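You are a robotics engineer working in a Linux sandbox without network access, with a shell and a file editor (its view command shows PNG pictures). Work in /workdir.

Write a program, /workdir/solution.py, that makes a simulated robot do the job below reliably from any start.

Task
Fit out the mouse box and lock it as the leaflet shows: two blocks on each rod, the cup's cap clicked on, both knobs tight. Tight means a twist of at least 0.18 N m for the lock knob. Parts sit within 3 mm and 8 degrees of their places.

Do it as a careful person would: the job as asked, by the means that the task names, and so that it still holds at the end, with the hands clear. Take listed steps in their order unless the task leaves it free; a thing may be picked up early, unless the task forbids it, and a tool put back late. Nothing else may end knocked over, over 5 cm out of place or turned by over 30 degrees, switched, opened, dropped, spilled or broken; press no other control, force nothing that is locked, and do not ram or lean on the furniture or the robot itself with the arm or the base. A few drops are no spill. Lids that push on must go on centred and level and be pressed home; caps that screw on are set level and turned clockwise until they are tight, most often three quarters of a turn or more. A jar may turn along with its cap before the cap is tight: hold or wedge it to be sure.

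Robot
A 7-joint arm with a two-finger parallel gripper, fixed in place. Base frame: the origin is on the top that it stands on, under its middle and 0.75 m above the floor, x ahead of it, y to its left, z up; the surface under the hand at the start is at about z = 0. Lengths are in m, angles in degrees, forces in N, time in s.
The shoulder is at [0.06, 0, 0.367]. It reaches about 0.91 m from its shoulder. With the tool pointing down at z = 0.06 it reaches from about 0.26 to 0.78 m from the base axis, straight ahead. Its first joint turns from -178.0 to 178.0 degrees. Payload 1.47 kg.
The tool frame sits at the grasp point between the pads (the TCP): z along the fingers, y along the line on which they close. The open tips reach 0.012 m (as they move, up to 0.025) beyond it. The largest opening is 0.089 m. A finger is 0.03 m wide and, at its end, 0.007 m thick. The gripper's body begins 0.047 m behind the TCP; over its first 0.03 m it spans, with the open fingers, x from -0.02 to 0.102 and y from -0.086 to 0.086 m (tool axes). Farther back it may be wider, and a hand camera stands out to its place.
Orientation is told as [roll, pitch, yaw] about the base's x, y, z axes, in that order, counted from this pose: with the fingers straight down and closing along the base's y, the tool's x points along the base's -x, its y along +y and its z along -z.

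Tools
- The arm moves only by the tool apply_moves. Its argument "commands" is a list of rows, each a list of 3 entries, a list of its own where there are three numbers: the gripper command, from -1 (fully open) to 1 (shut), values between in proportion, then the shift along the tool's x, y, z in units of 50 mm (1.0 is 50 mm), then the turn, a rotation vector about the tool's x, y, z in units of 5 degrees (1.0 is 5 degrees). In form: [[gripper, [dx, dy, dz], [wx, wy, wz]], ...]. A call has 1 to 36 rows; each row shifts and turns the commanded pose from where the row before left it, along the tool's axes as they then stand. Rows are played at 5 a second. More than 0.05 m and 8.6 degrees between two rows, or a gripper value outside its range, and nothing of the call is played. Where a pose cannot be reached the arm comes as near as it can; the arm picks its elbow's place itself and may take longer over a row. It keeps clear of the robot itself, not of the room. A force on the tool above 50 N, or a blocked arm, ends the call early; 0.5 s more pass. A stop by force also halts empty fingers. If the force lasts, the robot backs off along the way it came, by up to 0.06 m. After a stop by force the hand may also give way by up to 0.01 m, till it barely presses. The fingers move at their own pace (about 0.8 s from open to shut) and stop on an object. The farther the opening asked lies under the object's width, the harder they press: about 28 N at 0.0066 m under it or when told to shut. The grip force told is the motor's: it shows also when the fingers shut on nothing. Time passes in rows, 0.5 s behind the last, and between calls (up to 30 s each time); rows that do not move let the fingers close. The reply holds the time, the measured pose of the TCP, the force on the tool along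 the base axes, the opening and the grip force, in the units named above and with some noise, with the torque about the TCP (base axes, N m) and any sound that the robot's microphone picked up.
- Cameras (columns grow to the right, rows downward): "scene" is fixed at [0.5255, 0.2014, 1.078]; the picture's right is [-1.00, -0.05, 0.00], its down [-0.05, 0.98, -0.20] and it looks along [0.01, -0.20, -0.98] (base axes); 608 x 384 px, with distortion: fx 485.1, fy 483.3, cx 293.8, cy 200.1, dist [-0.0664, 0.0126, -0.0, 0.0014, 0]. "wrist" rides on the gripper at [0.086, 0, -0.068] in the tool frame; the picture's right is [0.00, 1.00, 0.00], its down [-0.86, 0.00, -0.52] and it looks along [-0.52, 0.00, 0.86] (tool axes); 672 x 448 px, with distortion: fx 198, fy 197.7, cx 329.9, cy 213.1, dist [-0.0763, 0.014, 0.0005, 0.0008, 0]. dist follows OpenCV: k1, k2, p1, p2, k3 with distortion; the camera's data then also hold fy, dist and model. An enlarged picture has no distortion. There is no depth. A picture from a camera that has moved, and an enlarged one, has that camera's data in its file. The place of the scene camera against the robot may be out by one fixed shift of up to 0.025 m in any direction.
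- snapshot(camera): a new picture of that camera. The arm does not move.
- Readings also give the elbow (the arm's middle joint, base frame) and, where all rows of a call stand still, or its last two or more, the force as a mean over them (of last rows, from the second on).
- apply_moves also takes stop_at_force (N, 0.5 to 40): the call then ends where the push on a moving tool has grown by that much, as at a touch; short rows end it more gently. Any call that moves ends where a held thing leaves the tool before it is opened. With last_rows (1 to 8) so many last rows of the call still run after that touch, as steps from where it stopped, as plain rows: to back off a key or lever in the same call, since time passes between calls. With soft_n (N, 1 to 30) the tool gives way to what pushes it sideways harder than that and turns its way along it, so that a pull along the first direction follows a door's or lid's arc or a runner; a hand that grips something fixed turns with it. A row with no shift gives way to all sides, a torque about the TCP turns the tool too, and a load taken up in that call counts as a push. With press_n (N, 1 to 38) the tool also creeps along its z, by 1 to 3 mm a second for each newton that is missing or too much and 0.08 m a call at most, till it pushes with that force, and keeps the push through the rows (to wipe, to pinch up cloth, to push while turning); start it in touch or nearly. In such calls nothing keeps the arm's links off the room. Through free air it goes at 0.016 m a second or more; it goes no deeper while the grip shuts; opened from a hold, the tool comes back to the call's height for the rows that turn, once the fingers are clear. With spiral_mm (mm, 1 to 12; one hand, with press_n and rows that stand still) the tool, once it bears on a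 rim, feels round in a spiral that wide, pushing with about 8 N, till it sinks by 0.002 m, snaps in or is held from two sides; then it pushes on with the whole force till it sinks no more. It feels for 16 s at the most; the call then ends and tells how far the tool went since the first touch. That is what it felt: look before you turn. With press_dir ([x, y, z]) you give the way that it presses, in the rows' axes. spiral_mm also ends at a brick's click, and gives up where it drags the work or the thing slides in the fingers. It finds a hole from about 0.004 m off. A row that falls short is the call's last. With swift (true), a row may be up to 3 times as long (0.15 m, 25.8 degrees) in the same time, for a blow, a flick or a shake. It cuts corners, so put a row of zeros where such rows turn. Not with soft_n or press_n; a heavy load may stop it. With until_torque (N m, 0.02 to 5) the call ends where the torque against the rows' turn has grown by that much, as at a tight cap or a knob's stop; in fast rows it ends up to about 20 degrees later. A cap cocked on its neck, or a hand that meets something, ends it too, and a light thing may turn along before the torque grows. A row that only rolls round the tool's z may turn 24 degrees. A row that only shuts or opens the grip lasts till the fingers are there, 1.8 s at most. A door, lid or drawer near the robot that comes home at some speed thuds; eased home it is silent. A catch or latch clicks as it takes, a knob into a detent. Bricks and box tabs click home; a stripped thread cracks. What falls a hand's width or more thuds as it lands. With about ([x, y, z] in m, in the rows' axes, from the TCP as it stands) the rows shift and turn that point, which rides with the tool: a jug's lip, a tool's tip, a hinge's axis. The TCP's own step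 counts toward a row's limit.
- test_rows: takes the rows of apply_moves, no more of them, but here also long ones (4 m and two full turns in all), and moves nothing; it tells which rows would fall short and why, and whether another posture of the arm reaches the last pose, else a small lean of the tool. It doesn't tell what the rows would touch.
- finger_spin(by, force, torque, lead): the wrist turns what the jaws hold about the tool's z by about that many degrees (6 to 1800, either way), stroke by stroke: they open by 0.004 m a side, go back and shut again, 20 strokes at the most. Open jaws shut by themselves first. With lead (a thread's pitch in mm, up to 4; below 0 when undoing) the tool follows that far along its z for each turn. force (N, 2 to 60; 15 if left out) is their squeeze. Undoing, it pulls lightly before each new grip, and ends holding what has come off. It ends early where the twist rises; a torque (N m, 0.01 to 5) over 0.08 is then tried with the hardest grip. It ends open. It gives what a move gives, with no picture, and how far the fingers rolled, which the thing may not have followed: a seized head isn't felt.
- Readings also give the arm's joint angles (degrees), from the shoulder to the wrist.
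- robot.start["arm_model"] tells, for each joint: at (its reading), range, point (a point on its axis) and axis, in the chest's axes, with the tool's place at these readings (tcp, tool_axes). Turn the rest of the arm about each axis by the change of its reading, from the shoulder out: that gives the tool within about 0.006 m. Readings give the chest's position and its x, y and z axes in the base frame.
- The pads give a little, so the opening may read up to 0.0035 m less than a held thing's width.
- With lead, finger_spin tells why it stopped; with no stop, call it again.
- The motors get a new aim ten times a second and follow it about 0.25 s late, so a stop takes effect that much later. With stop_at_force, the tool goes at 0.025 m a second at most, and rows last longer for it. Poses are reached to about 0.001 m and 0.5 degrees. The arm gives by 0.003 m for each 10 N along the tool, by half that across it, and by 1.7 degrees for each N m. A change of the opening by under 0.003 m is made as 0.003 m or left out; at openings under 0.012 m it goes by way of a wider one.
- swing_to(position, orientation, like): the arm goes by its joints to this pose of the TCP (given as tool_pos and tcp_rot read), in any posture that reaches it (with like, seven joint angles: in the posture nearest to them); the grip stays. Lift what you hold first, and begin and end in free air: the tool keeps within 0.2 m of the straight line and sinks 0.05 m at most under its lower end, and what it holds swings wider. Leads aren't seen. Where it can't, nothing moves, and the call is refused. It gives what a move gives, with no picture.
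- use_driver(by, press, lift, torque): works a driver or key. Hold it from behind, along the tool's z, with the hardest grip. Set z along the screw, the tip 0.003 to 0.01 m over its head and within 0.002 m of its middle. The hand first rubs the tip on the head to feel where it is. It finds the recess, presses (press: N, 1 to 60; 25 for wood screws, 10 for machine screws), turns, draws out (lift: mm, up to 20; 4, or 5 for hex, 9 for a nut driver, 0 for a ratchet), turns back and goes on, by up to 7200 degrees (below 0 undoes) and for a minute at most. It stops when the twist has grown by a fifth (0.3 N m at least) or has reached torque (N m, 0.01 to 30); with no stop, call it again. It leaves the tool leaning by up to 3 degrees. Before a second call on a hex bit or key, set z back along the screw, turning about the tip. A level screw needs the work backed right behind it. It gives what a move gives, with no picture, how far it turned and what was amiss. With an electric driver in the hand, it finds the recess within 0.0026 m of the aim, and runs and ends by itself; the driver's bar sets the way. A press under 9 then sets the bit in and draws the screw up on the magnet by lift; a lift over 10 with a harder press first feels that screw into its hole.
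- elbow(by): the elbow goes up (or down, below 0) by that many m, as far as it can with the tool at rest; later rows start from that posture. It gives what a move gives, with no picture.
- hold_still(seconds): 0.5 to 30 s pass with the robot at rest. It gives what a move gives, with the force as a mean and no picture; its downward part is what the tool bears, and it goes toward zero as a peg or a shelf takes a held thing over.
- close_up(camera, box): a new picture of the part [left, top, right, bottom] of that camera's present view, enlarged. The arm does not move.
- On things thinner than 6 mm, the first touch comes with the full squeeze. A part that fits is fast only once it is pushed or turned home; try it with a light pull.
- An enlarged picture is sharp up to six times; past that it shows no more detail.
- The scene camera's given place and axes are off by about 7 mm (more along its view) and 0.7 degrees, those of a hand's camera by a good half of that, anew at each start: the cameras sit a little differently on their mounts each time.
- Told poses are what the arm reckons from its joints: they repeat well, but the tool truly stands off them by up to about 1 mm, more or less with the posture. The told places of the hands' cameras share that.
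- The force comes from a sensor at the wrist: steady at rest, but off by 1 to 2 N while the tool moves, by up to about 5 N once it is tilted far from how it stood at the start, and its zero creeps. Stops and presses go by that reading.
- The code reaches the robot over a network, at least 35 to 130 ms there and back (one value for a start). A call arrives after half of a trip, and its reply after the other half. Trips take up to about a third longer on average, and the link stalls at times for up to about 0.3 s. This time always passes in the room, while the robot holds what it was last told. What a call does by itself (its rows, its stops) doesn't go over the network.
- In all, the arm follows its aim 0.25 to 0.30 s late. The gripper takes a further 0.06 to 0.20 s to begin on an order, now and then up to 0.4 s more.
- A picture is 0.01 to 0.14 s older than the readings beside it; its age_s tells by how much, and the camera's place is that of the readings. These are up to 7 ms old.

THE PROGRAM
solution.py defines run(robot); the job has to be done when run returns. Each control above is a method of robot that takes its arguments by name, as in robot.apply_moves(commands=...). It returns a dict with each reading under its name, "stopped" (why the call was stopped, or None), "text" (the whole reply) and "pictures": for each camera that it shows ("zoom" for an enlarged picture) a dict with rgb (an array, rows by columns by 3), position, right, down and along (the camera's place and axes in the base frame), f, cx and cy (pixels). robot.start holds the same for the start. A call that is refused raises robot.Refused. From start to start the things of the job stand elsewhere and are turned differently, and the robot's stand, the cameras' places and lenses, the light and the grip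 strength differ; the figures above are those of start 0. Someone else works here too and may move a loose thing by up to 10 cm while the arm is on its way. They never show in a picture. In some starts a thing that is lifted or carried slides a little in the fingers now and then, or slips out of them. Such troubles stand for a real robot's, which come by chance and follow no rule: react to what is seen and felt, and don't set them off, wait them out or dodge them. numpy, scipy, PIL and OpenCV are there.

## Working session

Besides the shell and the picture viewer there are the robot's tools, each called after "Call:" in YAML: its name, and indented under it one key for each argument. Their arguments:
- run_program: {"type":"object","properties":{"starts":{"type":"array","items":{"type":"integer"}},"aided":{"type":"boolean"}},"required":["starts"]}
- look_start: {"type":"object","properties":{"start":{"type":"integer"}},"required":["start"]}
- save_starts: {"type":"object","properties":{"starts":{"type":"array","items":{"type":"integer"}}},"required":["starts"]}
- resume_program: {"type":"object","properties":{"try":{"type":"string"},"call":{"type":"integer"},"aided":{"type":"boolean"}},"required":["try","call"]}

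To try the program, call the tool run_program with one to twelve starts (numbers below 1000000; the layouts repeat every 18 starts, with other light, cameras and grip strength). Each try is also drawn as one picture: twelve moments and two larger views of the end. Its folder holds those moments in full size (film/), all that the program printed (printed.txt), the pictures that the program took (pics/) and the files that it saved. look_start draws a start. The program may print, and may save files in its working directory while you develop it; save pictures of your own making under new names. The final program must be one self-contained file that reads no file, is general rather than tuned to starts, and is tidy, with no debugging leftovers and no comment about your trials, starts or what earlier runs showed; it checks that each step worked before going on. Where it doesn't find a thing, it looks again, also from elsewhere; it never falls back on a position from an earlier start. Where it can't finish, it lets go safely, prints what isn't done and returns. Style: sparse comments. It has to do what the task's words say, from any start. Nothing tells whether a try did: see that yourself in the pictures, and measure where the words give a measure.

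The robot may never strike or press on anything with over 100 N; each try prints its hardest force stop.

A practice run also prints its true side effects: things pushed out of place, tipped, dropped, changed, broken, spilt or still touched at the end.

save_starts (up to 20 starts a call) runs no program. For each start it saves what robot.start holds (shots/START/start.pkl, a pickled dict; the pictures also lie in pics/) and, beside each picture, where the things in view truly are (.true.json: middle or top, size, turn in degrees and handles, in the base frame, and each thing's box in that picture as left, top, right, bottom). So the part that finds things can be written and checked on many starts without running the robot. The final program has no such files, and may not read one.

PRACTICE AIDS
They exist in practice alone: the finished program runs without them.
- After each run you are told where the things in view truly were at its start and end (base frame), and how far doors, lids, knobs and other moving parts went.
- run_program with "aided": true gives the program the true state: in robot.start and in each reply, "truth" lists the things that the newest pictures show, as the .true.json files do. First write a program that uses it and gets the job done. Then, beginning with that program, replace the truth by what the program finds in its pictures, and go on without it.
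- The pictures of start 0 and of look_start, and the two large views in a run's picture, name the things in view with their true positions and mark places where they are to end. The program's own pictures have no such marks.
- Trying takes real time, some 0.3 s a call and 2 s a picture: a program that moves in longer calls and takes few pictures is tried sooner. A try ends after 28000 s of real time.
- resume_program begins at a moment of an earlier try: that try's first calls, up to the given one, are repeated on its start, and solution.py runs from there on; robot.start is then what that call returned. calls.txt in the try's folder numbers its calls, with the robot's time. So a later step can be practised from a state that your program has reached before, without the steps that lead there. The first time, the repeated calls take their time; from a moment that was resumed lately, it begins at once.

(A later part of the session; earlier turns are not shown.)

```bash
cd /workdir && cat dev/src/40_arm.py dev/src/50_plan.py
```

```text
# ---------------------------------------------------------------- the arm

class Arm:
    """The robot's controls in the bench frame. Every move starts from the measured pose."""

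    def __init__(self, robot):
        self.robot, self.reading = robot, robot.start
        self.base, self.mount = np.eye(4), np.eye(4)
        self.opening = FULL_GAP
        self.lens = robot.start['pictures']['wrist']
        self.camera = inverse(self.tool) @ View(self.lens, self.base).pose
        model = robot.start['arm_model']
        _, shoulder, _, elbow, _, wrist, _ = np.array(model['point'])
        z, hand = np.array(model['axis'][6]), model['tcp'] - wrist
        self.shoulder = shoulder + robot.start['chest position']
        self.upper_arm, self.forearm = np.linalg.norm([elbow - shoulder, wrist - elbow], axis=1)
        self.hand_length, self.hand_offset = abs(hand @ z), np.linalg.norm(across(hand, z))

    @property
    def tool(self):
        R = Rotation.from_euler('xyz', self.reading['tcp_rot'], degrees=True).as_matrix() @ TOOL_DOWN
        return self.base @ rigid(R, self.reading['tool_pos'])

    @property
    def gap(self):
        return self.reading['finger_gap']

    def posture(self, at, z):
        """With the elbow up: the tool's x when the last joint is at zero, the wrist's reach, the forearm's twist, the elbow."""
        shoulder, flange = apply(self.base, self.shoulder), at - self.hand_length * z
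        side = unit(np.cross(UP, flange - shoulder))
        hinge = side
        for _ in range(3):
            wrist = flange - self.hand_offset * unit(np.cross(z, hinge))
            reach, direction = np.linalg.norm(wrist - shoulder, axis=-1, keepdims=True), unit(wrist - shoulder)
            along = (self.upper_arm ** 2 - self.forearm ** 2 + reach ** 2) / (2 * reach)
            elbow = shoulder + along * direction + unit(np.cross(direction, side)) * np.sqrt((self.upper_arm ** 2 - along ** 2).clip(0))
            hinge = np.cross(unit(wrist - elbow), z)
            hinge = unit(hinge * np.sign(dot(hinge, side) + 0.1)[..., None] + 0.15 * side)
        return unit(np.cross(z, hinge)), reach[..., 0], angle(hinge, side), elbow

    def rolled(self, at, z, roll):
        """The tool's orientation for a direction of the fingers and an angle of the last joint."""
        outward, roll = self.posture(at, z)[0], np.radians(roll)
        x = outward * np.cos(roll) + np.cross(z, outward) * np.sin(roll)
        return np.stack([x, np.cross(z, x), z], -1)

    def roll(self, at, R):
        outward = self.posture(at, R[..., 2])[0]
        return np.degrees(np.arctan2(-dot(outward, R[..., 1]), dot(outward, R[..., 0])))

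    def strain(self, at, R):
        """How awkward poses are for the arm; infinite where they are out of its range."""
        roll, (_, reach, twist, _) = self.roll(at, R), self.posture(at, R[..., 2])
        slack = self.upper_arm + self.forearm - reach
        cost = ((0.21 - reach).clip(0) / 0.04) ** 2 + ((0.06 - slack).clip(0) / 0.025) ** 2
        cost += ((twist - np.clip((reach - 0.18) * 250, 0, 45)).clip(0) / 25) ** 2
        cost += ((abs(roll) - 120).clip(0) / 25) ** 2 + (roll / 400) ** 2 + abs(roll - self.reading['joint angles'][6]) / 1500
        return np.where((reach > 0.14) & (slack > 0.008) & (abs(roll) < 160), cost, np.inf)

    def route(self, start, goal, relief, points, clearance, floor, step):
        """Poses from start to goal that keep some points of the tool above the relief and the last joint in range."""
        pivot = apply(self.base, self.shoulder) * [1, 1, 0]
        ends = np.array([start, goal])
        at, z = ends[:, :3, 3] - pivot, ends[:, :3, 2]
        rolls = self.roll(ends[:, :3, 3], ends[:, :3, :3])
        if np.allclose(start, self.tool):
            rolls[0] += 360 * round((self.reading['joint angles'][6] - rolls[0]) / 360)
        bearings = np.unwrap(np.arctan2(at[:, 1], at[:, 0]))
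        count = int(max(apart(*at) / 0.008, abs(rolls[1] - rolls[0]) / 4, angle(*z) / 3)) + 2
        t = np.linspace(0, 1, count)[:, None]

        def between(a, b):
            return a + (b - a) * t

        bearing = between(*bearings)
        at = pivot + np.c_[between(*apart(at, 0)) * np.c_[np.cos(bearing), np.sin(bearing)], between(*at[:, 2])]
        R = self.rolled(at, unit(between(*z)), between(*rolls))
        swept = points @ R.transpose(0, 2, 1) + at[:, None]
        heights = at[:, 2] + np.maximum(relief.shortfall(swept, 10) + clearance, floor - swept[..., 2].min(1)).clip(0)
        heights = np.minimum(np.maximum.accumulate(heights), np.maximum.accumulate(heights[::-1])[::-1])
        at[:, 2] = (heights - 0.012 * abs(np.arange(count) - np.arange(count)[:, None])).max(1)
        corners = [start, *map(rigid, R, at), goal]
        fine = [pose for a, b in zip(corners, corners[1:]) for pose in line(a, b, step / 4, 2)]
        poses = [start]
        for pose, following in zip(fine, fine[1:]):
            jump = inverse(poses[-1]) @ following
            if np.linalg.norm(jump[:3, 3]) > step or np.linalg.norm(turn_vector(jump[:3, :3])) > 8:
                poses.append(pose)
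        return poses[1:] + [goal]

    def rows(self, poses, start):
        command = float(np.clip(1 - 2 * self.opening / FULL_GAP, -1, 1))
        steps = [inverse(a) @ b for a, b in zip([start, *poses], poses)]
        return [[command, (step[:3, 3] / 0.05).tolist(), (turn_vector(step[:3, :3]) / 5).tolist()] for step in steps]

    def reaches(self, poses):
        poses = [poses[i] for i in np.unique(np.linspace(0, len(poses) - 1, 36).astype(int))]
        try:
            return 'would fall short' not in self.robot.test_rows(commands=self.rows(poses, self.tool))
        except self.robot.Refused:
            return False

    def follow(self, poses, **options):
        """Plays the poses; returns why the arm stopped, if it did."""
        rows = self.rows(poses, self.tool)
        for i in range(0, len(rows), 36):
            self.reading = self.robot.apply_moves(commands=rows[i:i + 36], **options)
            if self.reading['stopped']:
                return self.reading['stopped']
        return None

    def shift(self, by, step=0.02, **options):
        return self.follow(line(self.tool, moved(self.tool, by), step), **options)

    def settle(self, goal, step=0.02):
        """Goes straight to a pose nearby and trims the error that is left."""
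        for _ in range(3):
            stopped = self.follow(line(self.tool, goal, step))
            error = inverse(goal) @ self.tool
            if stopped or (np.linalg.norm(error[:3, 3]) < 0.35 * MM and np.linalg.norm(turn_vector(error[:3, :3])) < 0.25):
                return stopped
        return None

    def grip(self, opening):
        self.opening = opening
        self.follow([self.tool])

    def raise_elbow(self):
        tool = self.tool
        sag = self.posture(tool[:3, 3], tool[:3, 2])[3][2] - apply(self.base, self.reading['elbow'])[2]
        if sag > 0.03:
            self.reading = self.robot.elbow(by=float(sag))

    def look(self, point=None, half=None, held=None):
        """A view from the hand: all of it, or enlarged to reach so far from a point."""
        height, width = self.lens['rgb'].shape[:2]
        box = np.array([0, 0, width, height])
        if point is not None:
            v = apply(inverse(self.tool @ self.camera @ self.mount), point)
            depth = max(v[2], 0.03)
            slope = (v[:2] / depth).clip(-1.6, 1.6)
            bend = np.polyval([self.lens['dist'][1], self.lens['dist'][0], 1], slope @ slope)
            size = np.clip(half * self.lens['f'] / depth * np.sqrt(1 + slope @ slope), height / 12, height / 2) * np.array([width / height, 1])
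            centre = np.clip(slope * bend * self.lens['f'] + [self.lens['cx'], self.lens['cy']], size, box[2:] - size)
            box = np.r_[centre - size, centre + size]
        picture = self.robot.close_up(camera='wrist', box=[int(round(edge)) for edge in box])['pictures']['zoom']
        return View(picture, self.base, self.mount, self.tool, self.gap, held)


# ---------------------------------------------------------------- choosing a grip

@dataclass(eq=False)
class Grip:
    """hand is the tool's pose in the part's frame; way numbers its orientation."""
    hand: np.ndarray
    width: float
    cost: float
    way: int


@dataclass
class Stand:
    """The hand at a part: what it costs, the tool's pose and the fingers' opening."""
    cost: float
    tool: np.ndarray = None
    opening: float = None


def pad_inset(x, back):
    """How far inside a pad's edge a point lies, by its distance from the middle and behind the tip."""
    side, tip = 0.015 - abs(x), np.minimum(back, 0.036 - back)
    corner = 0.004 - np.hypot((0.004 - side).clip(0), (0.004 - back).clip(0))
    return np.where((side < 0.004) & (back < 0.004), corner, np.minimum(side, tip))


@functools.cache
def grips_of(kind):
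    """All fair grips on a kind of part, and their orientations."""
    grips, ways = [], []
    for pinch in kind.pinches:
        half, low, high = pinch.patch
        large = min(2 * half, high - low) > 0.015
        patch = grid(span(-half, half, (3 if half > 0.01 else 1) * MM), [0], span(low, high, (3 if large else 1) * MM))
        tip = tip_reach(pinch.width)
        for pitch in pinch.pitches:
            R = turn(pitch * EY) @ TOOL_DOWN
            x, _, z = (patch @ R).T
            first, step = np.ceil((x.max() + 0.012) / 0.002), 4 if half > 0.02 else 1
            offsets = grid(0.002 * step * np.arange(-(first // step), first // step + 1) + round(x.mean(), 3),
                           z.min() + np.arange(2, min(np.ptp(z) / MM + 12, 36), 2 if large else 1) * MM)
            sideways, back = x - offsets[:, :1], offsets[:, 1:] - z
            inset = pad_inset(sideways, back)
            on = inset > 0.3 * MM
            length = np.hypot(*(np.where(on, v, -1).max(1) - np.where(on, v, 1).min(1) for v in (sideways, back)))
            middle = (sideways * on).sum(1) / np.maximum(on.sum(1), 1)
            costs = (0.4 * abs(back.max(1) - pinch.bite) / pinch.bite + 3 * (1 - length / 0.007).clip(0)
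                     + 3 * (1 - inset.max(1) / 0.005).clip(0) + 30 * abs(middle) + 30 * abs(offsets[:, 0]))
            places = np.c_[offsets[:, 0], np.zeros(len(offsets)), offsets[:, 1] - tip] @ R.T
            lowest = places[:, 2] + tip * R[2, 2] - 0.015 * abs(R[2, 0])
            fair = (on.sum(1) > 2) & (inset.max(1) > 1.2 * MM) & (lowest > pinch.lowest)
            grips += [Grip(rigid(pinch.frame) @ rigid(R, at), pinch.width, cost, len(ways)) for at, cost in zip(places[fair], costs[fair])]
            ways.append(pinch.frame @ R)
    return grips, np.array(ways)


@functools.cache
def swept_points(width, opening):
    """The open hand with the closed fingertips: a few points at the tips, and all."""
    closed = hand_points(width)
    tips = closed[closed[:, 2] > tip_reach(width) - 0.005]
    return tips[::3], np.vstack([tips, hand_points(opening)])


def way_out(tool):
    """The steepest direction in which a part passes between the open fingers."""
    return unit(across(UP, tool[..., :3, 1]))


def crowding(tools, points, relief):
    """How tight it is for the hand at each pose; infinite where it does not fit."""
    swept = points @ tools[:, :3, :3].transpose(0, 2, 1) + tools[:, None, :3, 3]
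    if abs(tools[:, 2, 1]).max() > 0.1:
        swept = np.hstack([swept, swept[:, ::3] + 0.02 * way_out(tools)[:, None]])
    room = -relief.shortfall(swept, 1)
    cost = np.where(room > 0.3 * MM, 0.6 * (1 - room / (2.5 * MM)).clip(0), np.inf)
    fits = np.isfinite(cost)
    for margin, penalty in ((2, 1.0), (4, 0.6), (7, 0.2)):
        cost[fits] += penalty * (relief.shortfall(swept[fits], margin) > -0.3 * MM)
    return cost


class Approach:
    """The hand's ways of standing at one pose of a part."""

    def __init__(self, arm, kind, pose, relief, ways, any_heading=False):
        headings = turn(np.outer(range(0, 360, 15 if any_heading else 360), UP))
        turns = (headings[:, None] @ pose[:3, :3] @ kind.symmetries).reshape(-1, 3, 3)
        self.poses, self.relief = np.array([rigid(R, pose[:3, 3]) for R in turns]), relief
        R = turns @ ways[:, None]
        lean, skew = angle(R[..., 2], -UP), abs(90 - angle(R[..., 1], UP))
        costs = (lean / 32) ** 2 + (skew / 15) ** 2 + arm.strain(pose[:3, 3] - 0.025 * R[..., 2], R)
        self.costs = np.where((lean < 68) & (skew < 50), costs, np.inf)
        self.least = self.costs.min(1)
        self.known = {}

    def stand(self, grip):
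        if grip not in self.known:
            self.known[grip] = self.find_stand(grip)
        return self.known[grip]

    def find_stand(self, grip):
        costs, best = self.costs[grip.way], Stand(np.inf)
        order = np.argsort(costs)[:min(48, np.isfinite(costs).sum())]
        tools, costs = self.poses[order] @ grip.hand, costs[order]
        for slack, penalty in ((0.012, 0), (0.0055, 1)):
            opening = float(np.clip(grip.width + slack, 0.0125, FULL_GAP))
            tips, points = swept_points(grip.width, opening)
            left = np.flatnonzero(costs + penalty < best.cost)
            for sample_ in (tips, points[::9]):
                left = left[np.isfinite(crowding(tools[left], sample_, self.relief))] if len(left) else left
            for group in np.array_split(left, len(left) // 6 + 1):
                if len(group) and costs[group[0]] + penalty < best.cost:
                    total = costs[group] + penalty + crowding(tools[group], points, self.relief)
                    if total.min() < best.cost:
                        best = Stand(total.min(), tools[group[total.argmin()]], opening)
        return best

    def rule_out(self, tool, ways):
        """Drops the orientations near one that the arm cannot take."""
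        R = self.poses[:, :3, :3] @ ways[:, None]
        self.costs[(R * tool[:3, :3]).sum((-1, -2)) > 1 + 2 * np.cos(np.radians(16))] = np.inf
        self.least, self.known = self.costs.min(1), {}


def best_grip(grips, start, goal, limit):
    """The cheapest grip under a limit that suits both ends of a carry: its cost, and the grip or None."""
    bounds = np.array([grip.cost + start.least[grip.way] + goal.least[grip.way] for grip in grips])
    best = None
    for i in np.argsort(bounds):
        if bounds[i] > limit - 0.05:
            break
        cost = grips[i].cost + start.stand(grips[i]).cost
        if cost + goal.least[grips[i].way] < limit and cost + goal.stand(grips[i]).cost < limit:
            limit, best = cost + goal.stand(grips[i]).cost, grips[i]
    return limit, best
```

```bash
cd /workdir && cat dev/src/60_job.py; cat dev/trace.py
```

```text
# ---------------------------------------------------------------- the job

TILES = np.array([(x, y, 0.01) for x, ys in zip((0.29, 0.1, -0.1, -0.29), itertools.cycle([(-0.03, 0.14), (0.14, -0.03)])) for y in ys])
SIGHT = turn(-16 * EY) @ UP  # the line of sight, in the tool frame, that the open fingers leave most room around
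TIGHT = 0.25  # N m


@dataclass
class Plan:
    cost: float
    part: Body
    grip: Grip
    seat: Seat
    start: Approach
    goal: Approach

    @property
    def pick(self):
        return self.start.stand(self.grip)


class Job:
    def __init__(self, robot):
        self.robot, self.arm = robot, Arm(robot)
        self.box, self.bare = Body(BOX, np.eye(4)), None
        self.parts, self.fixtures = [], []
        self.held, self.in_hand = None, None
        self.driven, self.checked = set(), False

    # ---- what is known

    def seats(self):
        return [replace(seat, pose=self.box.pose @ seat.pose) for seat in leaflet()]

    def sitter(self, seat):
        return next((part for part in self.parts if part is not self.held and seat.holds(part)), None)

    def loose(self, kind):
        seats = self.seats()
        return [part for part in self.parts if part.kind is kind and not any(seat.holds(part) for seat in seats)]

    def on_box(self, body):
        x, y, z = apply(inverse(self.box.pose), body.at)
        return abs(x) < 0.13 and abs(y) < 0.07 and z > 0.028

    def relief(self, *without):
        bodies = [self.box, *self.fixtures, *self.parts]
        return self.bare.plus([body.cloud for body in bodies if body not in without and body is not self.held])

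    def holders(self, kind):
        """Seats in the empty holders for a kind of part."""
        holder = {ROD: ROD_HOLDER, BAFFLE: BAFFLE_HOLDER}.get(kind)
        return [Seat(kind, moved(body.pose, (kind.size[2] - holder.size[2]) / 2 * UP), holder.size[2], holder)
                for body in self.fixtures if body.kind is holder and all(apart(part.at, body.at) > 0.015 or part is self.held for part in self.parts)]

    def free_spot(self, relief):
        """The roomiest place on the board that the arm reaches with ease."""
        spots = slab(*(BOARD + np.array([1, -1, 1, -1]) * 0.035), BOARD_TOP, 0.01)
        room = cv2.distanceTransform((relief.heights < BOARD_TOP + MM).astype(np.uint8), cv2.DIST_L2, 5).ravel()[relief.cells(spots)] * MM
        radius = apart(spots, self.arm.base[:3, 3])
        return spots[np.argmax(room.clip(0, 0.08) - 0.5 * (abs(radius - 0.5) - 0.13).clip(0) - 0.02 * apart(spots, self.box.at))]

    # ---- moving and looking

    def route(self, goal, start=None, in_hand=None):
        """The way to a pose: high with an empty hand, low and slow with a load."""
        start = self.arm.tool if start is None else start
        if in_hand is None:
            return self.arm.route(start, goal, self.relief(), hand_points(FULL_GAP)[::4], 0.025, 0.075, 0.04)
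        cloud = in_hand.cloud
        points = np.vstack([hand_points(0.04)[::4], in_hand.hull, cloud[::len(cloud) // 400]])
        return self.arm.route(start, goal, self.relief(), points, 0.016, 0.025, 0.02)

    def go(self, goal):
        stopped = self.arm.follow(self.route(goal, in_hand=self.in_hand))
        self.check_hold()
        if stopped or np.linalg.norm(self.arm.tool[:3, 3] - goal[:3, 3]) > 0.01:
            raise Trouble(f'the arm fell short: {stopped}')
        self.arm.raise_elbow()

    def view(self, point, distance, half, direction=-UP):
        """Takes the empty hand to where the camera sees a point from about a direction, and looks."""
        arm, relief = self.arm, self.relief()
        angles = grid(span(-40, 40, 8), span(-24, 24, 8), range(0, 360, 15))
        R = Rotation.from_euler('yxz', angles, degrees=True).as_matrix() @ TOOL_DOWN
        at = point - R @ (distance * SIGHT + arm.camera[:3, 3])
        costs = (angle(R @ SIGHT, direction) / 10) ** 2 + (angle(R[..., 2], -UP) / 40) ** 2 + (angles[:, 1] / 20) ** 2 + arm.strain(at, R)
        arm.opening = FULL_GAP
        for _ in range(8):
            i = costs.argmin()
            goal = rigid(R[i], at[i])
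            goal = moved(goal, max(0, relief.shortfall(apply(goal, hand_points(FULL_GAP)), 10) + 0.012) * UP)
            if arm.reaches(self.route(goal)):
                self.go(goal)
                return arm.look(point, half)
            costs[(R * R[i]).sum((1, 2)) > 2.8] = np.inf
        raise Trouble('no viewpoint is in reach')

    def stand_over(self, point, gap, without):
        """The best upright pose with the fingertips at a point."""
        tools = np.array([rigid(turn(yaw * UP) @ TOOL_DOWN, point + tip_reach(gap) * UP) for yaw in range(0, 360, 10)])
        costs = self.arm.strain(tools[:, :3, 3], tools[:, :3, :3]) + crowding(tools, hand_points(gap), self.relief(*without)).clip(0, 5)
        return tools[costs.argmin()]

    # ---- finding things

    def find_box(self):
        arm = self.arm
        level = Relief(np.zeros(Relief.SHAPE, np.float32))
        arm.shift(max(0.0, 0.36 - arm.tool[2, 3]) * UP, 0.04)
        height, width = self.robot.start['pictures']['scene']['rgb'].shape[:2]
        guess = spot_box(View(self.robot.close_up(camera='scene', box=[0, 0, width, height])['pictures']['zoom'], arm.base))
        targets = ([] if guess is None else [guess[:3, 3]]) + [turn(bearing * UP) @ EX * 0.55 for bearing in (0, 35, -35, 70, -70)]
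        for target in targets:
            arm.base = np.eye(4)
            at = unit(target) * np.clip(apart(target, 0) - 0.09, 0.35, 0.6) + 0.35 * UP
            arm.follow(arm.route(arm.tool, rigid(arm.rolled(at, -UP, 0), at), level, hand_points(FULL_GAP)[::20], 0, 0.32, 0.04))
            arm.raise_elbow()
            rough = spot_box(arm.look())
            if rough is not None and self.survey_box(rough):
                return
        raise Trouble('the box was not found')

    def survey_box(self, rough):
        """Looks at the box from all round, which also calibrates the camera, and lays the bench frame under it."""
        arm, views = self.arm, []
        arm.base, arm.mount[:], self.box.pose = inverse(rough), np.eye(4), np.eye(4)
        self.bare = Relief.bare(arm.base)
        for roll, lean in ((0, 0), (90, 0), (90, 30), (0, 30), (-90, 30), (-90, 0)):
            at = (0.175 if lean else 0.16) * UP
            self.go(rigid(arm.rolled(at, -UP, roll) @ turn(lean * EY), at))
            views.append(arm.look(0.07 * UP, 0.095 if roll else 0.13))
        if calibrate(self.box, views, self.bare, arm.mount) < 0.6:
            return False
        bench = rigid(turn(turn_vector(self.box.pose[:3, :3]) * UP), self.box.at)
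        arm.base, self.box.pose = inverse(bench) @ arm.base, inverse(bench) @ self.box.pose
        self.bare = Relief.bare(arm.base)
        self.fixtures = [Body(STUD, self.box.pose @ rigid(at=(s * STUD_X, 0, STUD_TOP - STUD.size[2] / 2))) for s in (1, -1)]
        return True

    def track_box(self, view):
        """Measures the box in a view, which cancels the arm's own error there; what is on the box moves with it."""
        box, relief = Body(BOX, self.box.pose), self.relief()
        if fit(box, [view], relief, (1.5, 1.5, 0.7), (0.1, 0.1, 0.3), (2, 1, 0.6)) < 0.55:
            box.pose = self.box.pose
            slide_to_edges(box, [view], relief, (12, 12, 0), 1.5, (-3, 0, 3))
            if fit(box, [view], relief, (1.5, 1.5, 0.7), (0.1, 0.1, 1), (2, 1, 0.6)) < 0.65:
                return False
        self.move_box(box.pose)
        return True

    def move_box(self, pose):
        change = pose @ inverse(self.box.pose)
        for body in [body for body in self.parts + self.fixtures if self.on_box(body) and body is not self.held] + [self.box]:
            body.pose = change @ body.pose

    def overlaps(self, body):
        return any(apart(body.at, other.at) < 0.3 * (min(body.kind.size[:2]) + min(other.kind.size[:2])) + 0.003
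                   and abs(body.at[2] - other.at[2]) < 0.01 for other in self.parts + self.fixtures)

    def survey(self):
        """Finds the parts that stand on the board, and the holders."""
        for centre in TILES:
            view = self.view(centre, 0.32, 0.15)
            for kind, count in ((LID, 1), (BAFFLE, 2), (BLOCK, 4), (CAP, 1), (KNOB, 2), (CUP, 1), (ROD_HOLDER, 2)):
                count -= sum(body.kind is kind for body in self.parts + self.fixtures)
                if count:
                    search = Search(kind, [view], self.relief(), self.parts + self.fixtures)
                    found = search.best(*search.standing(centre, 0.16), True, count + 2)
                    for quality, body in found:
                        if count and quality > 0.6 and not self.overlaps(body) and not self.on_box(body):
                            self.note(body)
                            count -= 1

    def note(self, body):
        if body.kind is ROD_HOLDER:
            self.fixtures.append(body)
            self.parts.append(Body(ROD, moved(body.pose, (ROD.size[2] - ROD_HOLDER.size[2]) / 2 * UP)))
        else:
            self.parts.append(body)
        if body.kind is BAFFLE:
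            self.fixtures.append(Body(BAFFLE_HOLDER, moved(body.pose, (BAFFLE_HOLDER.size[2] - BAFFLE.size[2]) / 2 * UP)))

    def inspect(self, kind, point, radius):
        """Looks for a part near a point from three sides; returns it, or None."""
        half = radius + kind.size.max() / 2
        toward_base = np.degrees(np.arctan2(*(self.arm.base[1::-1, 3] - point[1::-1])))
        views = [self.view(point, max(0.19, 2 * half), half, turn((toward_base + heading) * UP) @ turn(17 * EY) @ -UP)
                 for heading in (120, 0, -120)]
        seats = [seat for seat in self.seats() + self.holders(kind)
                 if seat.kind is kind and apart(seat.at, point) < half and not self.sitter(seat)]
        search = Search(kind, views, self.relief(), self.parts)
        found = search.best(*search.fallen(point, radius, seats), False, 10)
        return found[0][1] if found and found[0][0] > 0.55 else None

    def hunt(self, kind, near):
        """Looks for a part that is not where it was: close by first, then all over the board."""
        near = np.r_[near[:2], min(self.relief().under(near, 5), FLOOR) + 0.01]
        for centre in [near, *sorted(TILES, key=lambda tile: apart(tile, near))]:
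            view = self.view(centre, 0.3, 0.15)
            search = Search(kind, [view], self.relief(), self.parts)
            found = search.best(*search.standing(centre, 0.16), True, 3) if kind not in (ROD, BAFFLE) else []
            body = found[0][1] if found and found[0][0] > 0.75 else None
            if body is None:
                found = search.best(*search.fallen(centre, 0.14, []), False, 8)
                leads = [(body.at, 0.03) for quality, body in found[:2] if quality > 0.4] + [(near, 0.06)] * (centre is near)
                body = next(filter(None, (self.inspect(kind, *lead) for lead in leads)), None)
            if body is not None:
                self.parts.append(body)
                return

    def refit(self, part, view, reach):
        """Corrects a resting part's pose from a view; returns how well it matches."""
        relief, before = self.relief(part), part.pose
        standing = part.tilt < 3
        slide_to_edges(part, [view], relief, (reach, reach, 0), 1.2, (-3, 0, 3) if not part.kind.round else (0,))
        sway = 1.5 if part.kind is ROD else 0.3
        quality = fit(part, [view], relief, *(((3, 3, 0.3), (sway, sway, 2)) if standing else (1, 1.5)))
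        if quality < 0.7:
            free = Body(part.kind, before)
            other = fit(free, [view], relief, 2.5, 4)
            if other > quality + 0.1:
                quality, part.pose = other, free.pose
        return quality

    # ---- planning a carry

    def plan(self, part, seat):
        """The cheapest carry to the seat, or else to a place where the part can be gripped anew."""
        kind, relief = part.kind, self.relief(part)
        grips, ways = grips_of(kind)
        start = Approach(self.arm, kind, part.pose, relief, ways)
        stops, spot = [(3, holder) for holder in self.holders(kind)], self.free_spot(relief)
        moves_on = apart(spot, part.at) > 0.03
        if kind not in (ROD, BAFFLE) and (moves_on or part.tilt > 10):
            stops.append((3, Seat(kind, rigid(at=spot + kind.size[2] / 2 * UP), any_heading=not kind.round)))
        if kind is not LID and (moves_on or abs(part.tilt - 90) > 10):
            stops.append((7, Seat(kind, rigid(turn(90 * EX), spot + kind.size[1] / 2 * UP), any_heading=True)))
        best = Plan(20, part, None, None, start, None)
        for detour, stop in [(0, seat)] * (seat is not None) + stops:
            if detour < best.cost:
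                goal = Approach(self.arm, kind, stop.pose, relief, ways, stop.any_heading)
                cost, grip = best_grip(grips, start, goal, best.cost - detour)
                if grip:
                    best = Plan(cost + detour, part, grip, stop, start, goal)
        return best

    def reachable(self, plan):
        """Has the arm test a plan, and changes the plan till it passes."""
        grips, ways = grips_of(plan.part.kind)
        for _ in range(8):
            if plan.grip is None:
                break
            pick, place = plan.pick.tool, plan.goal.stand(plan.grip).tool
            there = self.route(pick)
            if self.arm.reaches(there + self.route(place, pick, Body(plan.part.kind, inverse(plan.grip.hand)))):
                return plan
            if self.arm.reaches(there):
                plan.goal.rule_out(place, ways)
            else:
                plan.start.rule_out(pick, ways)
            plan.grip = best_grip(grips, plan.start, plan.goal, 20)[1]
        raise Trouble(f'no grip on the {plan.part.kind.name} is in reach')

    # ---- handling

    def check_hold(self):
        if self.held and (self.arm.gap < self.width - 0.0036 or 'left the tool' in (self.arm.reading['stopped'] or '')):
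            part, self.held, self.in_hand = self.held, None, None
            self.parts.remove(part)
            raise Lost(f'the {part.kind.name} slipped out', part.kind, self.arm.tool[:3, 3])

    def lose(self, part, why):
        self.parts.remove(part)
        raise Lost(f'the {part.kind.name} {why}', part.kind, part.at)

    def fetch(self, part, seat):
        """Picks a part up; returns the plan that its grip was chosen for."""
        arm, kind = self.arm, part.kind
        plan = self.reachable(self.plan(part, seat))
        for _ in range(3):
            pick, before = plan.pick, part.pose
            arm.opening = max(pick.opening, 0.04)
            self.go(moved(pick.tool, (0.09 if kind is LID else 0.05) * UP))
            if self.refit(part, arm.look(part.at, kind.size.max() / 2 + 0.02), 7) < 0.5:
                self.lose(part, 'is not where it was')
            plan = self.reachable(self.plan(part, seat))
            if np.linalg.norm(part.at - before[:3, 3]) < 0.008 and angle(plan.pick.tool[:3, 2], pick.tool[:3, 2]) < 20:
< truncated lines 290-321 >
...e:
            trials = []
            for slide in (0, 4, 8, 12):
                trial = Body(part.kind, moved(part.pose, -slide * MM * way_out(view.tool)))
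                view.held = trial
                spread = np.c_[0.4 * np.cross(axes[:, 1], way_out(view.tool)), 0.3 * axes[:, 1], 2 * way_out(view.tool)]
                trials.append((fit(trial, [view], relief, spread, axes * (0.3, 0.8, 0.3), (2, 1, 0.5)) - 0.004 * slide, trial.pose))
            (quality, part.pose), view.held = max(trials, key=lambda trial: trial[0]), part
        if quality > 0.4:
            self.in_hand.pose = inverse(view.tool) @ part.pose
        return quality

    def deliver(self, plan):
        """Carries the held part to the plan's seat, sets it in and lets go."""
        arm, part, seat = self.arm, self.held, plan.seat
        place = plan.goal.stand(plan.grip)
        lie = inverse(seat.pose) @ place.tool @ inverse(plan.grip.hand)
        box_before = self.box.pose

        def goal():
            pose = self.box.pose @ inverse(box_before) @ seat.pose if self.on_box(seat) else seat.pose
            return pose @ lie @ inverse(self.in_hand.pose)

        self.go(moved(goal(), (seat.entry + 0.022) * UP))
        for _ in range(3):
            view = arm.look(apply(arm.tool, self.in_hand.at) - 0.01 * UP, part.kind.size.max() / 2 + 0.035, part)
            self.look_in_hand(view, False)
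            if self.on_box(seat) and part.kind not in (LID, KNOB):
                self.track_box(view)
            mouth = self.mouth(seat, view, apply(goal(), self.in_hand.at))
            if self.set_down(seat, moved(goal(), mouth * (seat.guide is not ROD)), mouth * (seat.guide is ROD)):
                break
            arm.follow(line(arm.tool, moved(arm.tool, (goal()[2, 3] + seat.entry + 0.022 - arm.tool[2, 3]) * UP), 0.01))
            self.check_hold()
        else:
            raise Trouble(f'the {part.kind.name} does not go in')
        self.let_go(place.opening)
        if self.on_box(seat):
            self.confirm(part)

    def mouth(self, seat, view, centre):
        """How far the top of the seat's guide lies off the seat's middle."""
        guide = next((body for body in self.parts + self.fixtures if body.kind is seat.guide and apart(body.at, centre) < 0.01), None)
        if guide is None:
            return np.zeros(3)
        if guide.kind in (STUD, CUP, ROD_HOLDER):
            trial = Body(guide.kind, guide.pose)
            if fit(trial, [view], self.relief(guide), (1.5, 1.5, 0.3), 0.1, (2, 1, 0.6)) > 0.5:
                guide.pose = trial.pose
        return (guide.top - centre) * [1, 1, 0]

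    def set_down(self, seat, goal, offset):
        """Lowers the held part by feel, entering with an offset; tells whether it went in."""
        arm = self.arm
        entry = moved(goal, offset + (seat.entry + 0.004) * UP)
        arm.settle(entry, 0.01)
        self.check_hold()
        engaged, deepest = moved(entry, -0.008 * UP), moved(goal, -0.005 * UP)
        arm.follow(line(entry, engaged, 0.002) + line(engaged, deepest, 0.003), stop_at_force=7)
        self.check_hold()
        allowed = max(seat.proud + 0.003, 0.35 * seat.entry) if seat.entry else 0.02
        if arm.tool[2, 3] - goal[2, 3] > allowed:
            arm.follow([arm.tool] * 3, press_n=10, spiral_mm=4, press_dir=(-arm.tool[2, :3]).tolist())
            self.check_hold()
            arm.shift(min(deepest[2, 3] - arm.tool[2, 3], 0) * UP, 0.003, stop_at_force=7)
            self.check_hold()
        return arm.tool[2, 3] - goal[2, 3] <= allowed

    def let_go(self, opening):
        arm = self.arm
        self.held.pose = arm.tool @ self.in_hand.pose
        self.held, self.in_hand = None, None
        arm.grip(opening)
        clear = moved(arm.tool, 0.02 * way_out(arm.tool))
        arm.follow(line(arm.tool, clear, 0.01) + line(clear, moved(clear, 0.035 * UP), 0.02))

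    def confirm(self, part):
        """Checks by sight that a part is where it was left."""
        half = part.kind.size.max() / 2 + 0.035
        self.arm.grip(FULL_GAP if self.arm.tool[2, 3] > 0.125 else self.arm.opening)
        for look in (lambda: self.arm.look(part.at, half), lambda: self.view(part.at, max(0.18, 2 * half), half)):
            view, before = look(), part.pose
            if part.kind not in (LID, KNOB):
                self.track_box(view)
                before = part.pose
            if self.refit(part, view, 2) > 0.5:
                return
            part.pose = before
        self.lose(part, 'is not where it was put')

    def fill(self, seat):
        loose = self.loose(seat.kind)
        if not loose:
            raise Lost(f'no {seat.kind.name} is in sight', seat.kind, seat.at)
        part = min(loose, key=lambda part: self.plan(part, seat).cost - 30 * self.on_box(part) + apart(part.at, seat.at))
        self.deliver(self.fetch(part, seat))

    def click_on(self, cap, seat):
        """Presses the cap home with the closed fingertips."""
        arm = self.arm
        tool = self.stand_over(np.r_[cap.top[:2], seat.at[2] + CAP.size[2] / 2], 0, self.parts[:0] + [p for p in self.parts if p.kind in (CAP, CUP)])
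        self.go(moved(tool, 0.05 * UP))
        arm.grip(0)
        arm.settle(moved(tool, 0.009 * UP))
        arm.shift(-0.025 * UP, 0.002, stop_at_force=30)
        heard = 'snap' in arm.reading['text'] or 'click' in arm.reading['text']
        arm.shift(0.008 * UP)
        arm.shift(-0.012 * UP, 0.001, stop_at_force=4)
        proud = arm.tool[2, 3] - tool[2, 3]
        arm.shift(0.06 * UP)
        cap.pose = moved(cap.pose, (seat.at[2] + proud - cap.at[2]) * UP)
        self.confirm(cap)
        if not heard and proud > 0.0015:
            raise Trouble('the cap did not click on')

    def tighten(self, knob, seat):
        arm = self.arm
        tool = self.stand_over(knob.top - 0.01 * UP, KNOB.size[0], [knob])
        arm.opening = KNOB.size[0] + 0.012
        if apart(arm.tool[:3, 3], knob.at) > 0.01 or angle(arm.tool[:3, 2], -UP) > 3:
            self.go(moved(tool, 0.03 * UP))
        tool = rigid(swing(arm.tool[:3, 2], -UP) @ arm.tool[:3, :3], tool[:3, 3])
        arm.settle(moved(tool, 0.02 * UP))
        arm.shift(-0.02 * UP, 0.004, stop_at_force=8)
        for _ in range(6):
            arm.reading = self.robot.finger_spin(by=1080, force=15, torque=TIGHT, lead=1.0)
            if arm.reading['stopped']:
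                break
        tight, sunk = 'twist' in (arm.reading['stopped'] or ''), tool[2, 3] - arm.tool[2, 3]
        arm.grip(KNOB.size[0] + 0.012)
        arm.shift(0.05 * UP)
        knob.pose = moved(knob.pose, -sunk * UP)
        self.confirm(knob)
        if not tight or knob.at[2] - seat.at[2] > 0.002:
            raise Trouble('the knob is not tight')

    def check_inside(self):
        """A last look at what the lid will hide."""
        view = self.view(apply(self.box.pose, 0.06 * UP), 0.2, 0.09)
        self.track_box(view)
        for part in [part for part in self.parts if self.on_box(part) and part.kind in (BAFFLE, BLOCK, CAP)]:
            covered = any(other.kind is BLOCK and apart(other.at, part.at) < 0.01 and other.at[2] > part.at[2] for other in self.parts)
            if not covered and self.refit(Body(part.kind, part.pose), view, 2) < 0.5:
                self.confirm(part)
        self.checked = True

    def open_seats(self):
        return [seat for seat in self.seats() if not self.sitter(seat) or seat.proud and self.sitter(seat) not in self.driven]

    def step(self, seat):
        part = self.sitter(seat)
        if part:
            (self.click_on if part.kind is CAP else self.tighten)(part, seat)
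            self.driven.add(part)
        elif seat.kind is LID and not self.checked:
            self.check_inside()
        else:
            self.fill(seat)

    def put_down(self):
        """Sets whatever the hand holds on a free spot or in a holder."""
        if self.held:
            part, relief = self.held, self.relief()
            spot, R = self.free_spot(relief), self.arm.tool[:3, :3]
            tool = rigid(R, spot - R @ self.in_hand.at * [1, 1, 0])
            points = np.vstack([self.in_hand.hull, hand_points(self.width)])
            tool = moved(tool, relief.shortfall(apply(tool, points)) * UP)
            self.go(moved(tool, 0.02 * UP))
            self.arm.shift(-0.025 * UP, 0.003, stop_at_force=5)
            self.check_hold()
            self.let_go(min(self.width + 0.012, FULL_GAP))

    def recover(self, trouble):
        try:
            self.put_down()
            if isinstance(trouble, Lost):
                self.hunt(trouble.kind, trouble.near)
        except Trouble as another:
            print(another)

    def work(self):
        self.find_box()
        self.survey()
        troubles = 0
        for _ in range(80):
            if not self.open_seats() or troubles > 14:
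                break
            try:
                self.step(self.open_seats()[0])
            except Trouble as trouble:
                print(trouble)
                troubles += 1
                self.recover(trouble)


def run(robot):
    job = Job(robot)
    try:
        job.work()
    except (Trouble, robot.Refused) as trouble:
        print(trouble)
    job.recover(None)
    job.arm.shift(max(0.0, 0.25 - job.arm.tool[2, 3]) * UP, 0.03)
    job.arm.grip(FULL_GAP)
    left = [seat.kind.name for seat in job.open_seats()]
    print('Not done: ' + ', '.join(left) if left else 'The box is fitted out and locked.')


# ======== development tracer (not part of the final program)
import pickle, time, traceback, builtins
np.set_printoptions(precision=1, suppress=True, linewidth=200)
_NAMES = {'baffle': 'baffle', 'rod': 'bait rod', 'block': 'bait block', 'cup': 'lure cup', 'cap': 'vented cap', 'knob': 'lock knob', 'lid': 'box lid'}
class _T: n = 0; truth = None; job = None; views = []; f = None; depth = 0; t0 = 0; notes = []; drop = None; carries = 0
def _log(*a):
    builtins.print('%3d %4.0f' % (_T.n, time.process_time()), ' ' * _T.depth, *a, file=_T.f, flush=True)
def print(*a):
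    _log('PRINT', *a); builtins.print('[%d]' % _T.n, *a)
class _Proxy:
    def __init__(s, r): s._r = r; s.start = r.start; s.Refused = r.Refused
    def __getattr__(s, n):
        fn = getattr(s._r, n)
        def call(**k):
            r = _inject(fn, n, k) if n == 'apply_moves' and _T.drop else fn(**k); _T.n += 1
            if n == 'close_up' and r.get('truth') is not None: t = r['truth']; _T.truth = t['things'] if isinstance(t, dict) else t
            if n == 'test_rows':
                if 'would fall short' in r: _log('test_rows', r['text'][:200].replace('\n', ' '))
            elif n != 'close_up':
                ex = [x for x in r['text'].split('\n') if x.split(':')[0] not in ('clock', 'tool_pos', 'tcp_rot', 'contact_force', 'torque', 'finger_gap', 'finger_force', 'joint angles', 'elbow', 'chest position', 'chest axes', "joints allow a turn about the tool's z of")]
                p = apply(_T.job.arm.base, r['tool_pos']) * 1e3
                _log('.', n[:5], len(k.get('commands', [])), {a: b for a, b in k.items() if a not in ('commands', 'press_dir')} or '', p, 'F', r['contact_force'], 'gap %.1f' % (r['finger_gap'] * 1e3), 'J', np.round(r['joint angles']).astype(int).tolist(), 'el %.2f' % r['elbow'][2], ex or '')
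            return r
        return call
def _inject(fn, n, k): return fn(**k)
def _err(b):
    if not _T.truth or b.kind.name not in _NAMES: return ''
    B = _T.job.arm.base; c = [(apply(B, t['centre']) - (0.010 * UP if b.kind is LID else 0), t) for t in _T.truth if t['name'] == _NAMES[b.kind.name]]
    if not c: return 'truth none'
    p, t = min(c, key=lambda c: np.linalg.norm(c[0] - b.at)); return 'err %s tilt %s' % ((b.at - p) * 1e3, t.get('tilt'))
def _b(b): return '%s %s tilt %.1f %s' % (b.kind.name, b.at * 1e3, b.tilt, _err(b))
def _wrap(cls, name, before=None, after=None):
    fn = getattr(cls, name)
    def w(s, *a, **k):
        if before: _log(name, before(s, *a, **k)); _T.depth += 1
        try: r = fn(s, *a, **k)
        finally: _T.depth -= bool(before)
        if after: _log(name, '->', after(s, r, *a, **k))
        return r
    setattr(cls, name, w)
def _look(s, v, *a, **k):
    j = _T.job
    _T.views.append(dict(n=_T.n, base=s.base.copy(), mount=s.mount.copy(), tool=v.tool, gap=v.gap, truth=_T.truth, box=j.box.pose, caller=[f.name for f in traceback.extract_stack()[-9:] if f.name not in ('w', '_look', '<lambda>')],
                         parts=[(b.kind.name, b.pose.copy(), b is j.held) for b in j.parts + j.fixtures], in_hand=j.in_hand.pose.copy() if j.in_hand else None))
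    pickle.dump(_T.views, open('views.pkl', 'wb')); return 'pic %d f %.0f' % (_T.n, v.f)
_wrap(Arm, 'look', None, _look)
_wrap(Job, 'survey_box', lambda s, r: r[:3, 3], lambda s, r, *a: '%s base %s yaw %.2f tilt %s mount %s %s' % (r, inverse(s.arm.base)[:3, 3] * 1e3, -turn_vector(s.arm.base[:3, :3])[2], turn_vector(s.box.pose[:3, :3]) * 10, s.arm.mount[:3, 3] * 1e3, turn_vector(s.arm.mount[:3, :3])))
_wrap(Job, 'track_box', None, lambda s, r, v: '%s %s %.2f q %.2f' % (r, s.box.at * 1e3, turn_vector(s.box.pose[:3, :3])[2], match(s.box, [v], s.relief())))
_wrap(Search, 'best', None, lambda s, r, R, at, up, c: '%s %s n=%d ' % (s.kind.name, 'standing' if up else 'fallen', len(at)) + '; '.join('%.2f %s t%.0f' % (q, (b.at * 1e3).round(), b.tilt) for q, b in r[:6]))
_wrap(Job, 'note', None, lambda s, r, b: _b(b))
_wrap(Job, 'refit', None, lambda s, r, b, *a: '%.2f %s' % (r, _b(b)))
_wrap(Job, 'look_in_hand', None, lambda s, r, v, j: '%.2f hand %s axis %s %s' % (r, s.in_hand.at * 1e3, s.in_hand.pose[:3, 2] * 57.3, _b(s.held)))
_wrap(Job, 'reachable', None, lambda s, p, *a: 'cost %.1f to %s w %.0f in hand %s lean %.0f open %.0f/%.0f' % (p.cost, p.seat.at * 1e3, p.grip.width * 1e3, inverse(p.grip.hand)[:3, 3] * 1e3, angle(p.pick.tool[:3, 2], -UP), p.pick.opening * 1e3, p.goal.stand(p.grip).opening * 1e3))
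_wrap(Job, 'mouth', None, lambda s, r, *a: r * 1e3)
_wrap(Job, 'set_down', lambda s, seat, g, o: g[:3, 3] * 1e3, lambda s, r, seat, g, o: '%s off %s' % (r, (s.arm.tool[:3, 3] - g[:3, 3]) * 1e3))
for _n in ('fetch', 'confirm', 'click_on', 'tighten'): _wrap(Job, _n, lambda s, b, *a: _b(b))
_wrap(Job, 'deliver', lambda s, p: p.part.kind.name)
_wrap(Job, 'hunt', lambda s, k, p: (k.name, p * 1e3), lambda s, r, k, p: _b(s.parts[-1]))
_wrap(Job, 'inspect', lambda s, k, p, r: (k.name, p * 1e3, r), lambda s, r, *a: r and _b(r))
for _n in ('survey', 'check_inside', 'put_down'): _wrap(Job, _n, lambda s: '')
_init = Job.__init__
def _new(s, robot): _T.job = s; _init(s, robot)
Job.__init__ = _new
_run = run
def run(robot):
    _T.f = open('log.txt', 'w')
    try: _run(_Proxy(robot))
    except Exception: _log(traceback.format_exc()); builtins.print(traceback.format_exc()[-700:])
    builtins.print('calls', _T.n, 'pics', len(_T.views), 'cpu %.0f' % time.process_time())
```

```bash
cd /workdir && sed -n 280,325p dev/src/60_job.py; cat dev/rv.py; cat dev/lg.sh; ls runs dev dev/out
```

```text
        arm, kind = self.arm, part.kind
        plan = self.reachable(self.plan(part, seat))
        for _ in range(3):
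            pick, before = plan.pick, part.pose
            arm.opening = max(pick.opening, 0.04)
            self.go(moved(pick.tool, (0.09 if kind is LID else 0.05) * UP))
            if self.refit(part, arm.look(part.at, kind.size.max() / 2 + 0.02), 7) < 0.5:
                self.lose(part, 'is not where it was')
            plan = self.reachable(self.plan(part, seat))
            if np.linalg.norm(part.at - before[:3, 3]) < 0.008 and angle(plan.pick.tool[:3, 2], pick.tool[:3, 2]) < 20:
                break
        pick, width = plan.pick, plan.grip.width
        above = moved(pick.tool, 0.02 * way_out(pick.tool))
        arm.opening = pick.opening
        hover = moved(above, 0.025 * UP)
        if np.linalg.norm(turn_vector(hover[:3, :3].T @ arm.tool[:3, :3])) > 12:
            self.go(hover)
        arm.settle(hover)
        arm.follow(line(hover, above, 0.005) + line(above, pick.tool, 0.003), stop_at_force=8)
        short = arm.tool[2, 3] - pick.tool[2, 3]
        if short < 0.003:
            if arm.reading['stopped']:
                arm.shift(0.0012 * UP)
            arm.grip(0)
            self.held, self.width = part, width
            self.in_hand = Body(kind, inverse(arm.tool) @ part.pose)
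            if -0.0036 < arm.gap - width < 0.002 and self.look_in_hand(arm.look(part.at, kind.size.max() / 2 + 0.02, part), True) > 0.4:
                arm.shift(0.016 * (part.axis if kind in (ROD, BAFFLE) and part.tilt < 35 else UP), 0.005)
                self.check_hold()
                return plan
            self.held, self.in_hand = None, None
            arm.grip(pick.opening)
        arm.follow(line(arm.tool, above, 0.01) + [hover])
        self.lose(part, 'was not between the fingers')

    def look_in_hand(self, view, just_closed):
        """Measures the held part: it shifts as the fingers close, and may slide or swing later."""
        part, relief, axes = self.held, self.relief(), view.tool[:3, :3]
        part.pose = view.tool @ self.in_hand.pose
        if just_closed:
            quality = fit(part, [view], relief, axes * (1.5, 1.5, 0.5), axes * (0.7, 0.7, 1.5))
        else:
            trials = []
            for slide in (0, 4, 8, 12):
                trial = Body(part.kind, moved(part.pose, -slide * MM * way_out(view.tool)))
                view.held = trial
import sys; sys.path.insert(0,'/workdir/dev')
from lib import *; import pic,pickle,glob,time
np.set_printoptions(precision=2,suppress=True,linewidth=170)
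KINDS={k.name:k for k in (BAFFLE,ROD,BLOCK,CUP,CAP,KNOB,LID,STUD,ROD_HOLDER,BAFFLE_HOLDER)}
NAMES={'baffle':BAFFLE,'bait rod':ROD,'bait block':BLOCK,'lure cup':CUP,'vented cap':CAP,'lock knob':KNOB,'box lid':LID}
class Run:
    def __init__(s,d):
        s.d=d if d.startswith('/') else '/workdir/runs/'+d; s.V={v['n']:v for v in pickle.load(open(s.d+'/views.pkl','rb'))}
        fs=[f for f in sorted(glob.glob(s.d+'/pics/*_zoom.png'))]; fs=fs[1:1+len(s.V)]
        for v,f in zip(s.V.values(),fs): v['file']=f
        s._bare=None
    def view(s,n):
        m=s.V[n]; v=View(pic.load(m['file']),m['base'],m['mount'],m['tool'],m['gap']); return v
    def bodies(s,n): return [Body(KINDS[k],p.copy()) for k,p,h in s.V[n]['parts'] if not h]
    def held(s,n):
        m=s.V[n]; return next((Body(KINDS[k],m['tool']@m['in_hand']) for k,p,h in m['parts'] if h),None)
    def bare(s,n):
        if s._bare is None: s._bare=Relief.bare(list(s.V.values())[-1]['base'])
        return s._bare
    def relief(s,n,bodies=None): return s.bare(n).plus([Body(BOX,s.V[n]['box']).cloud]+[b.cloud for b in (s.bodies(n) if bodies is None else bodies)])
    def truth(s,n,kind=None):
        m=s.V[n]; return [(NAMES[t['name']],apply(m['base'],t['centre'])-(.01*UP if t['name']=='box lid' else 0),t) for t in m['truth'] or [] if t['name'] in NAMES and kind in (None,NAMES[t['name']])]
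    def by(s,name): return [n for n,v in s.V.items() if name in v['caller'][-2:]]
def draw(v,bodies=(),relief=None,gam=.7,sc=1):
    im=cv2.resize((255*(v.rgb[:,:,::-1]/255.)**gam).astype(np.uint8),None,fx=sc,fy=sc,interpolation=cv2.INTER_CUBIC)
    for b in bodies:
        if b.kind.marks is None: continue
        P,_,rim=contours(b,v,relief or Relief(np.zeros(Relief.SHAPE,np.float32)-1))
        for u,r in zip(v.project(P),rim): cv2.circle(im,tuple(np.round((u+.5)*sc-.5).astype(int).tolist()),1,(255,0,255) if r else (0,255,255),-1)
    return im
def sheet(ims,cols=3,w=560,out='/workdir/dev/out/a.png',labels=None):
    h=int(w*ims[0].shape[0]/ims[0].shape[1]); ims=[cv2.resize(i,(w,h),interpolation=cv2.INTER_AREA) for i in ims]
    for i,l in zip(ims,labels or []): cv2.putText(i,str(l),(5,20),0,.6,(0,255,0),2)
    ims+=[ims[0]*0]*(-len(ims)%cols); cv2.imwrite(out,np.vstack([np.hstack(ims[i:i+cols]) for i in range(0,len(ims),cols)]))
if __name__=='__main__':
    r=Run(sys.argv[1]); ns=[int(a) for a in sys.argv[2:] if a.isdigit()]
    sheet([draw(r.view(n),(r.bodies(n)+[b for b in [r.held(n)] if b])*('plain' not in sys.argv)) for n in ns],min(3,len(ns)),labels=ns)
#!/bin/bash
# lg.sh run from to [all]
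f=/workdir/runs/$1/log.txt; [ -f $f ] || f=$(ls -d /workdir/runs/$1*/log.txt | head -1)
awk -v a=$2 -v b=$3 '$1>=a && $1<=b' $f | grep -v "look ->" | grep -v "standing n=0" | if [ -z "$4" ]; then grep -v " \. appl.* el 0.[0-9]* $" | grep -v "mean force"; else cat; fi | sed 's/; the commanded pose.*//; s/the force on the tool changed by as much as was asked/F/' | cut -c1-${W:-210}
dev:
ba0.py
base.py
build.sh
ds.py
e1.py
fit0.py
fit1.py
hand_tab.py
handgeo.py
lay2.py
lg.sh
lib.py
mont.py
out
pic.py
proto.py
proto2.py
proto3.py
rect.py
rv.py
sheet.py
src
t_box0.py
t_box1.py
t_box2.py
t_box3.py
t_part.py
t_plan.py
t_shape.py
t_shape2.py
t_shape3.py
trace.py

dev/out:
a.png
b.png
calib.pkl
m7.npy
sheet0.png
sheet1.png

runs:
002_start1
003_start7
004_start7
005_start7
006_start7
007_start7
008_start7
009_start7
010_start0
010_start1
011_start10
011_start11
011_start12
011_start13
011_start14
011_start2
011_start3
011_start4
011_start5
011_start6
011_start8
011_start9
012_start0
013_start6
```

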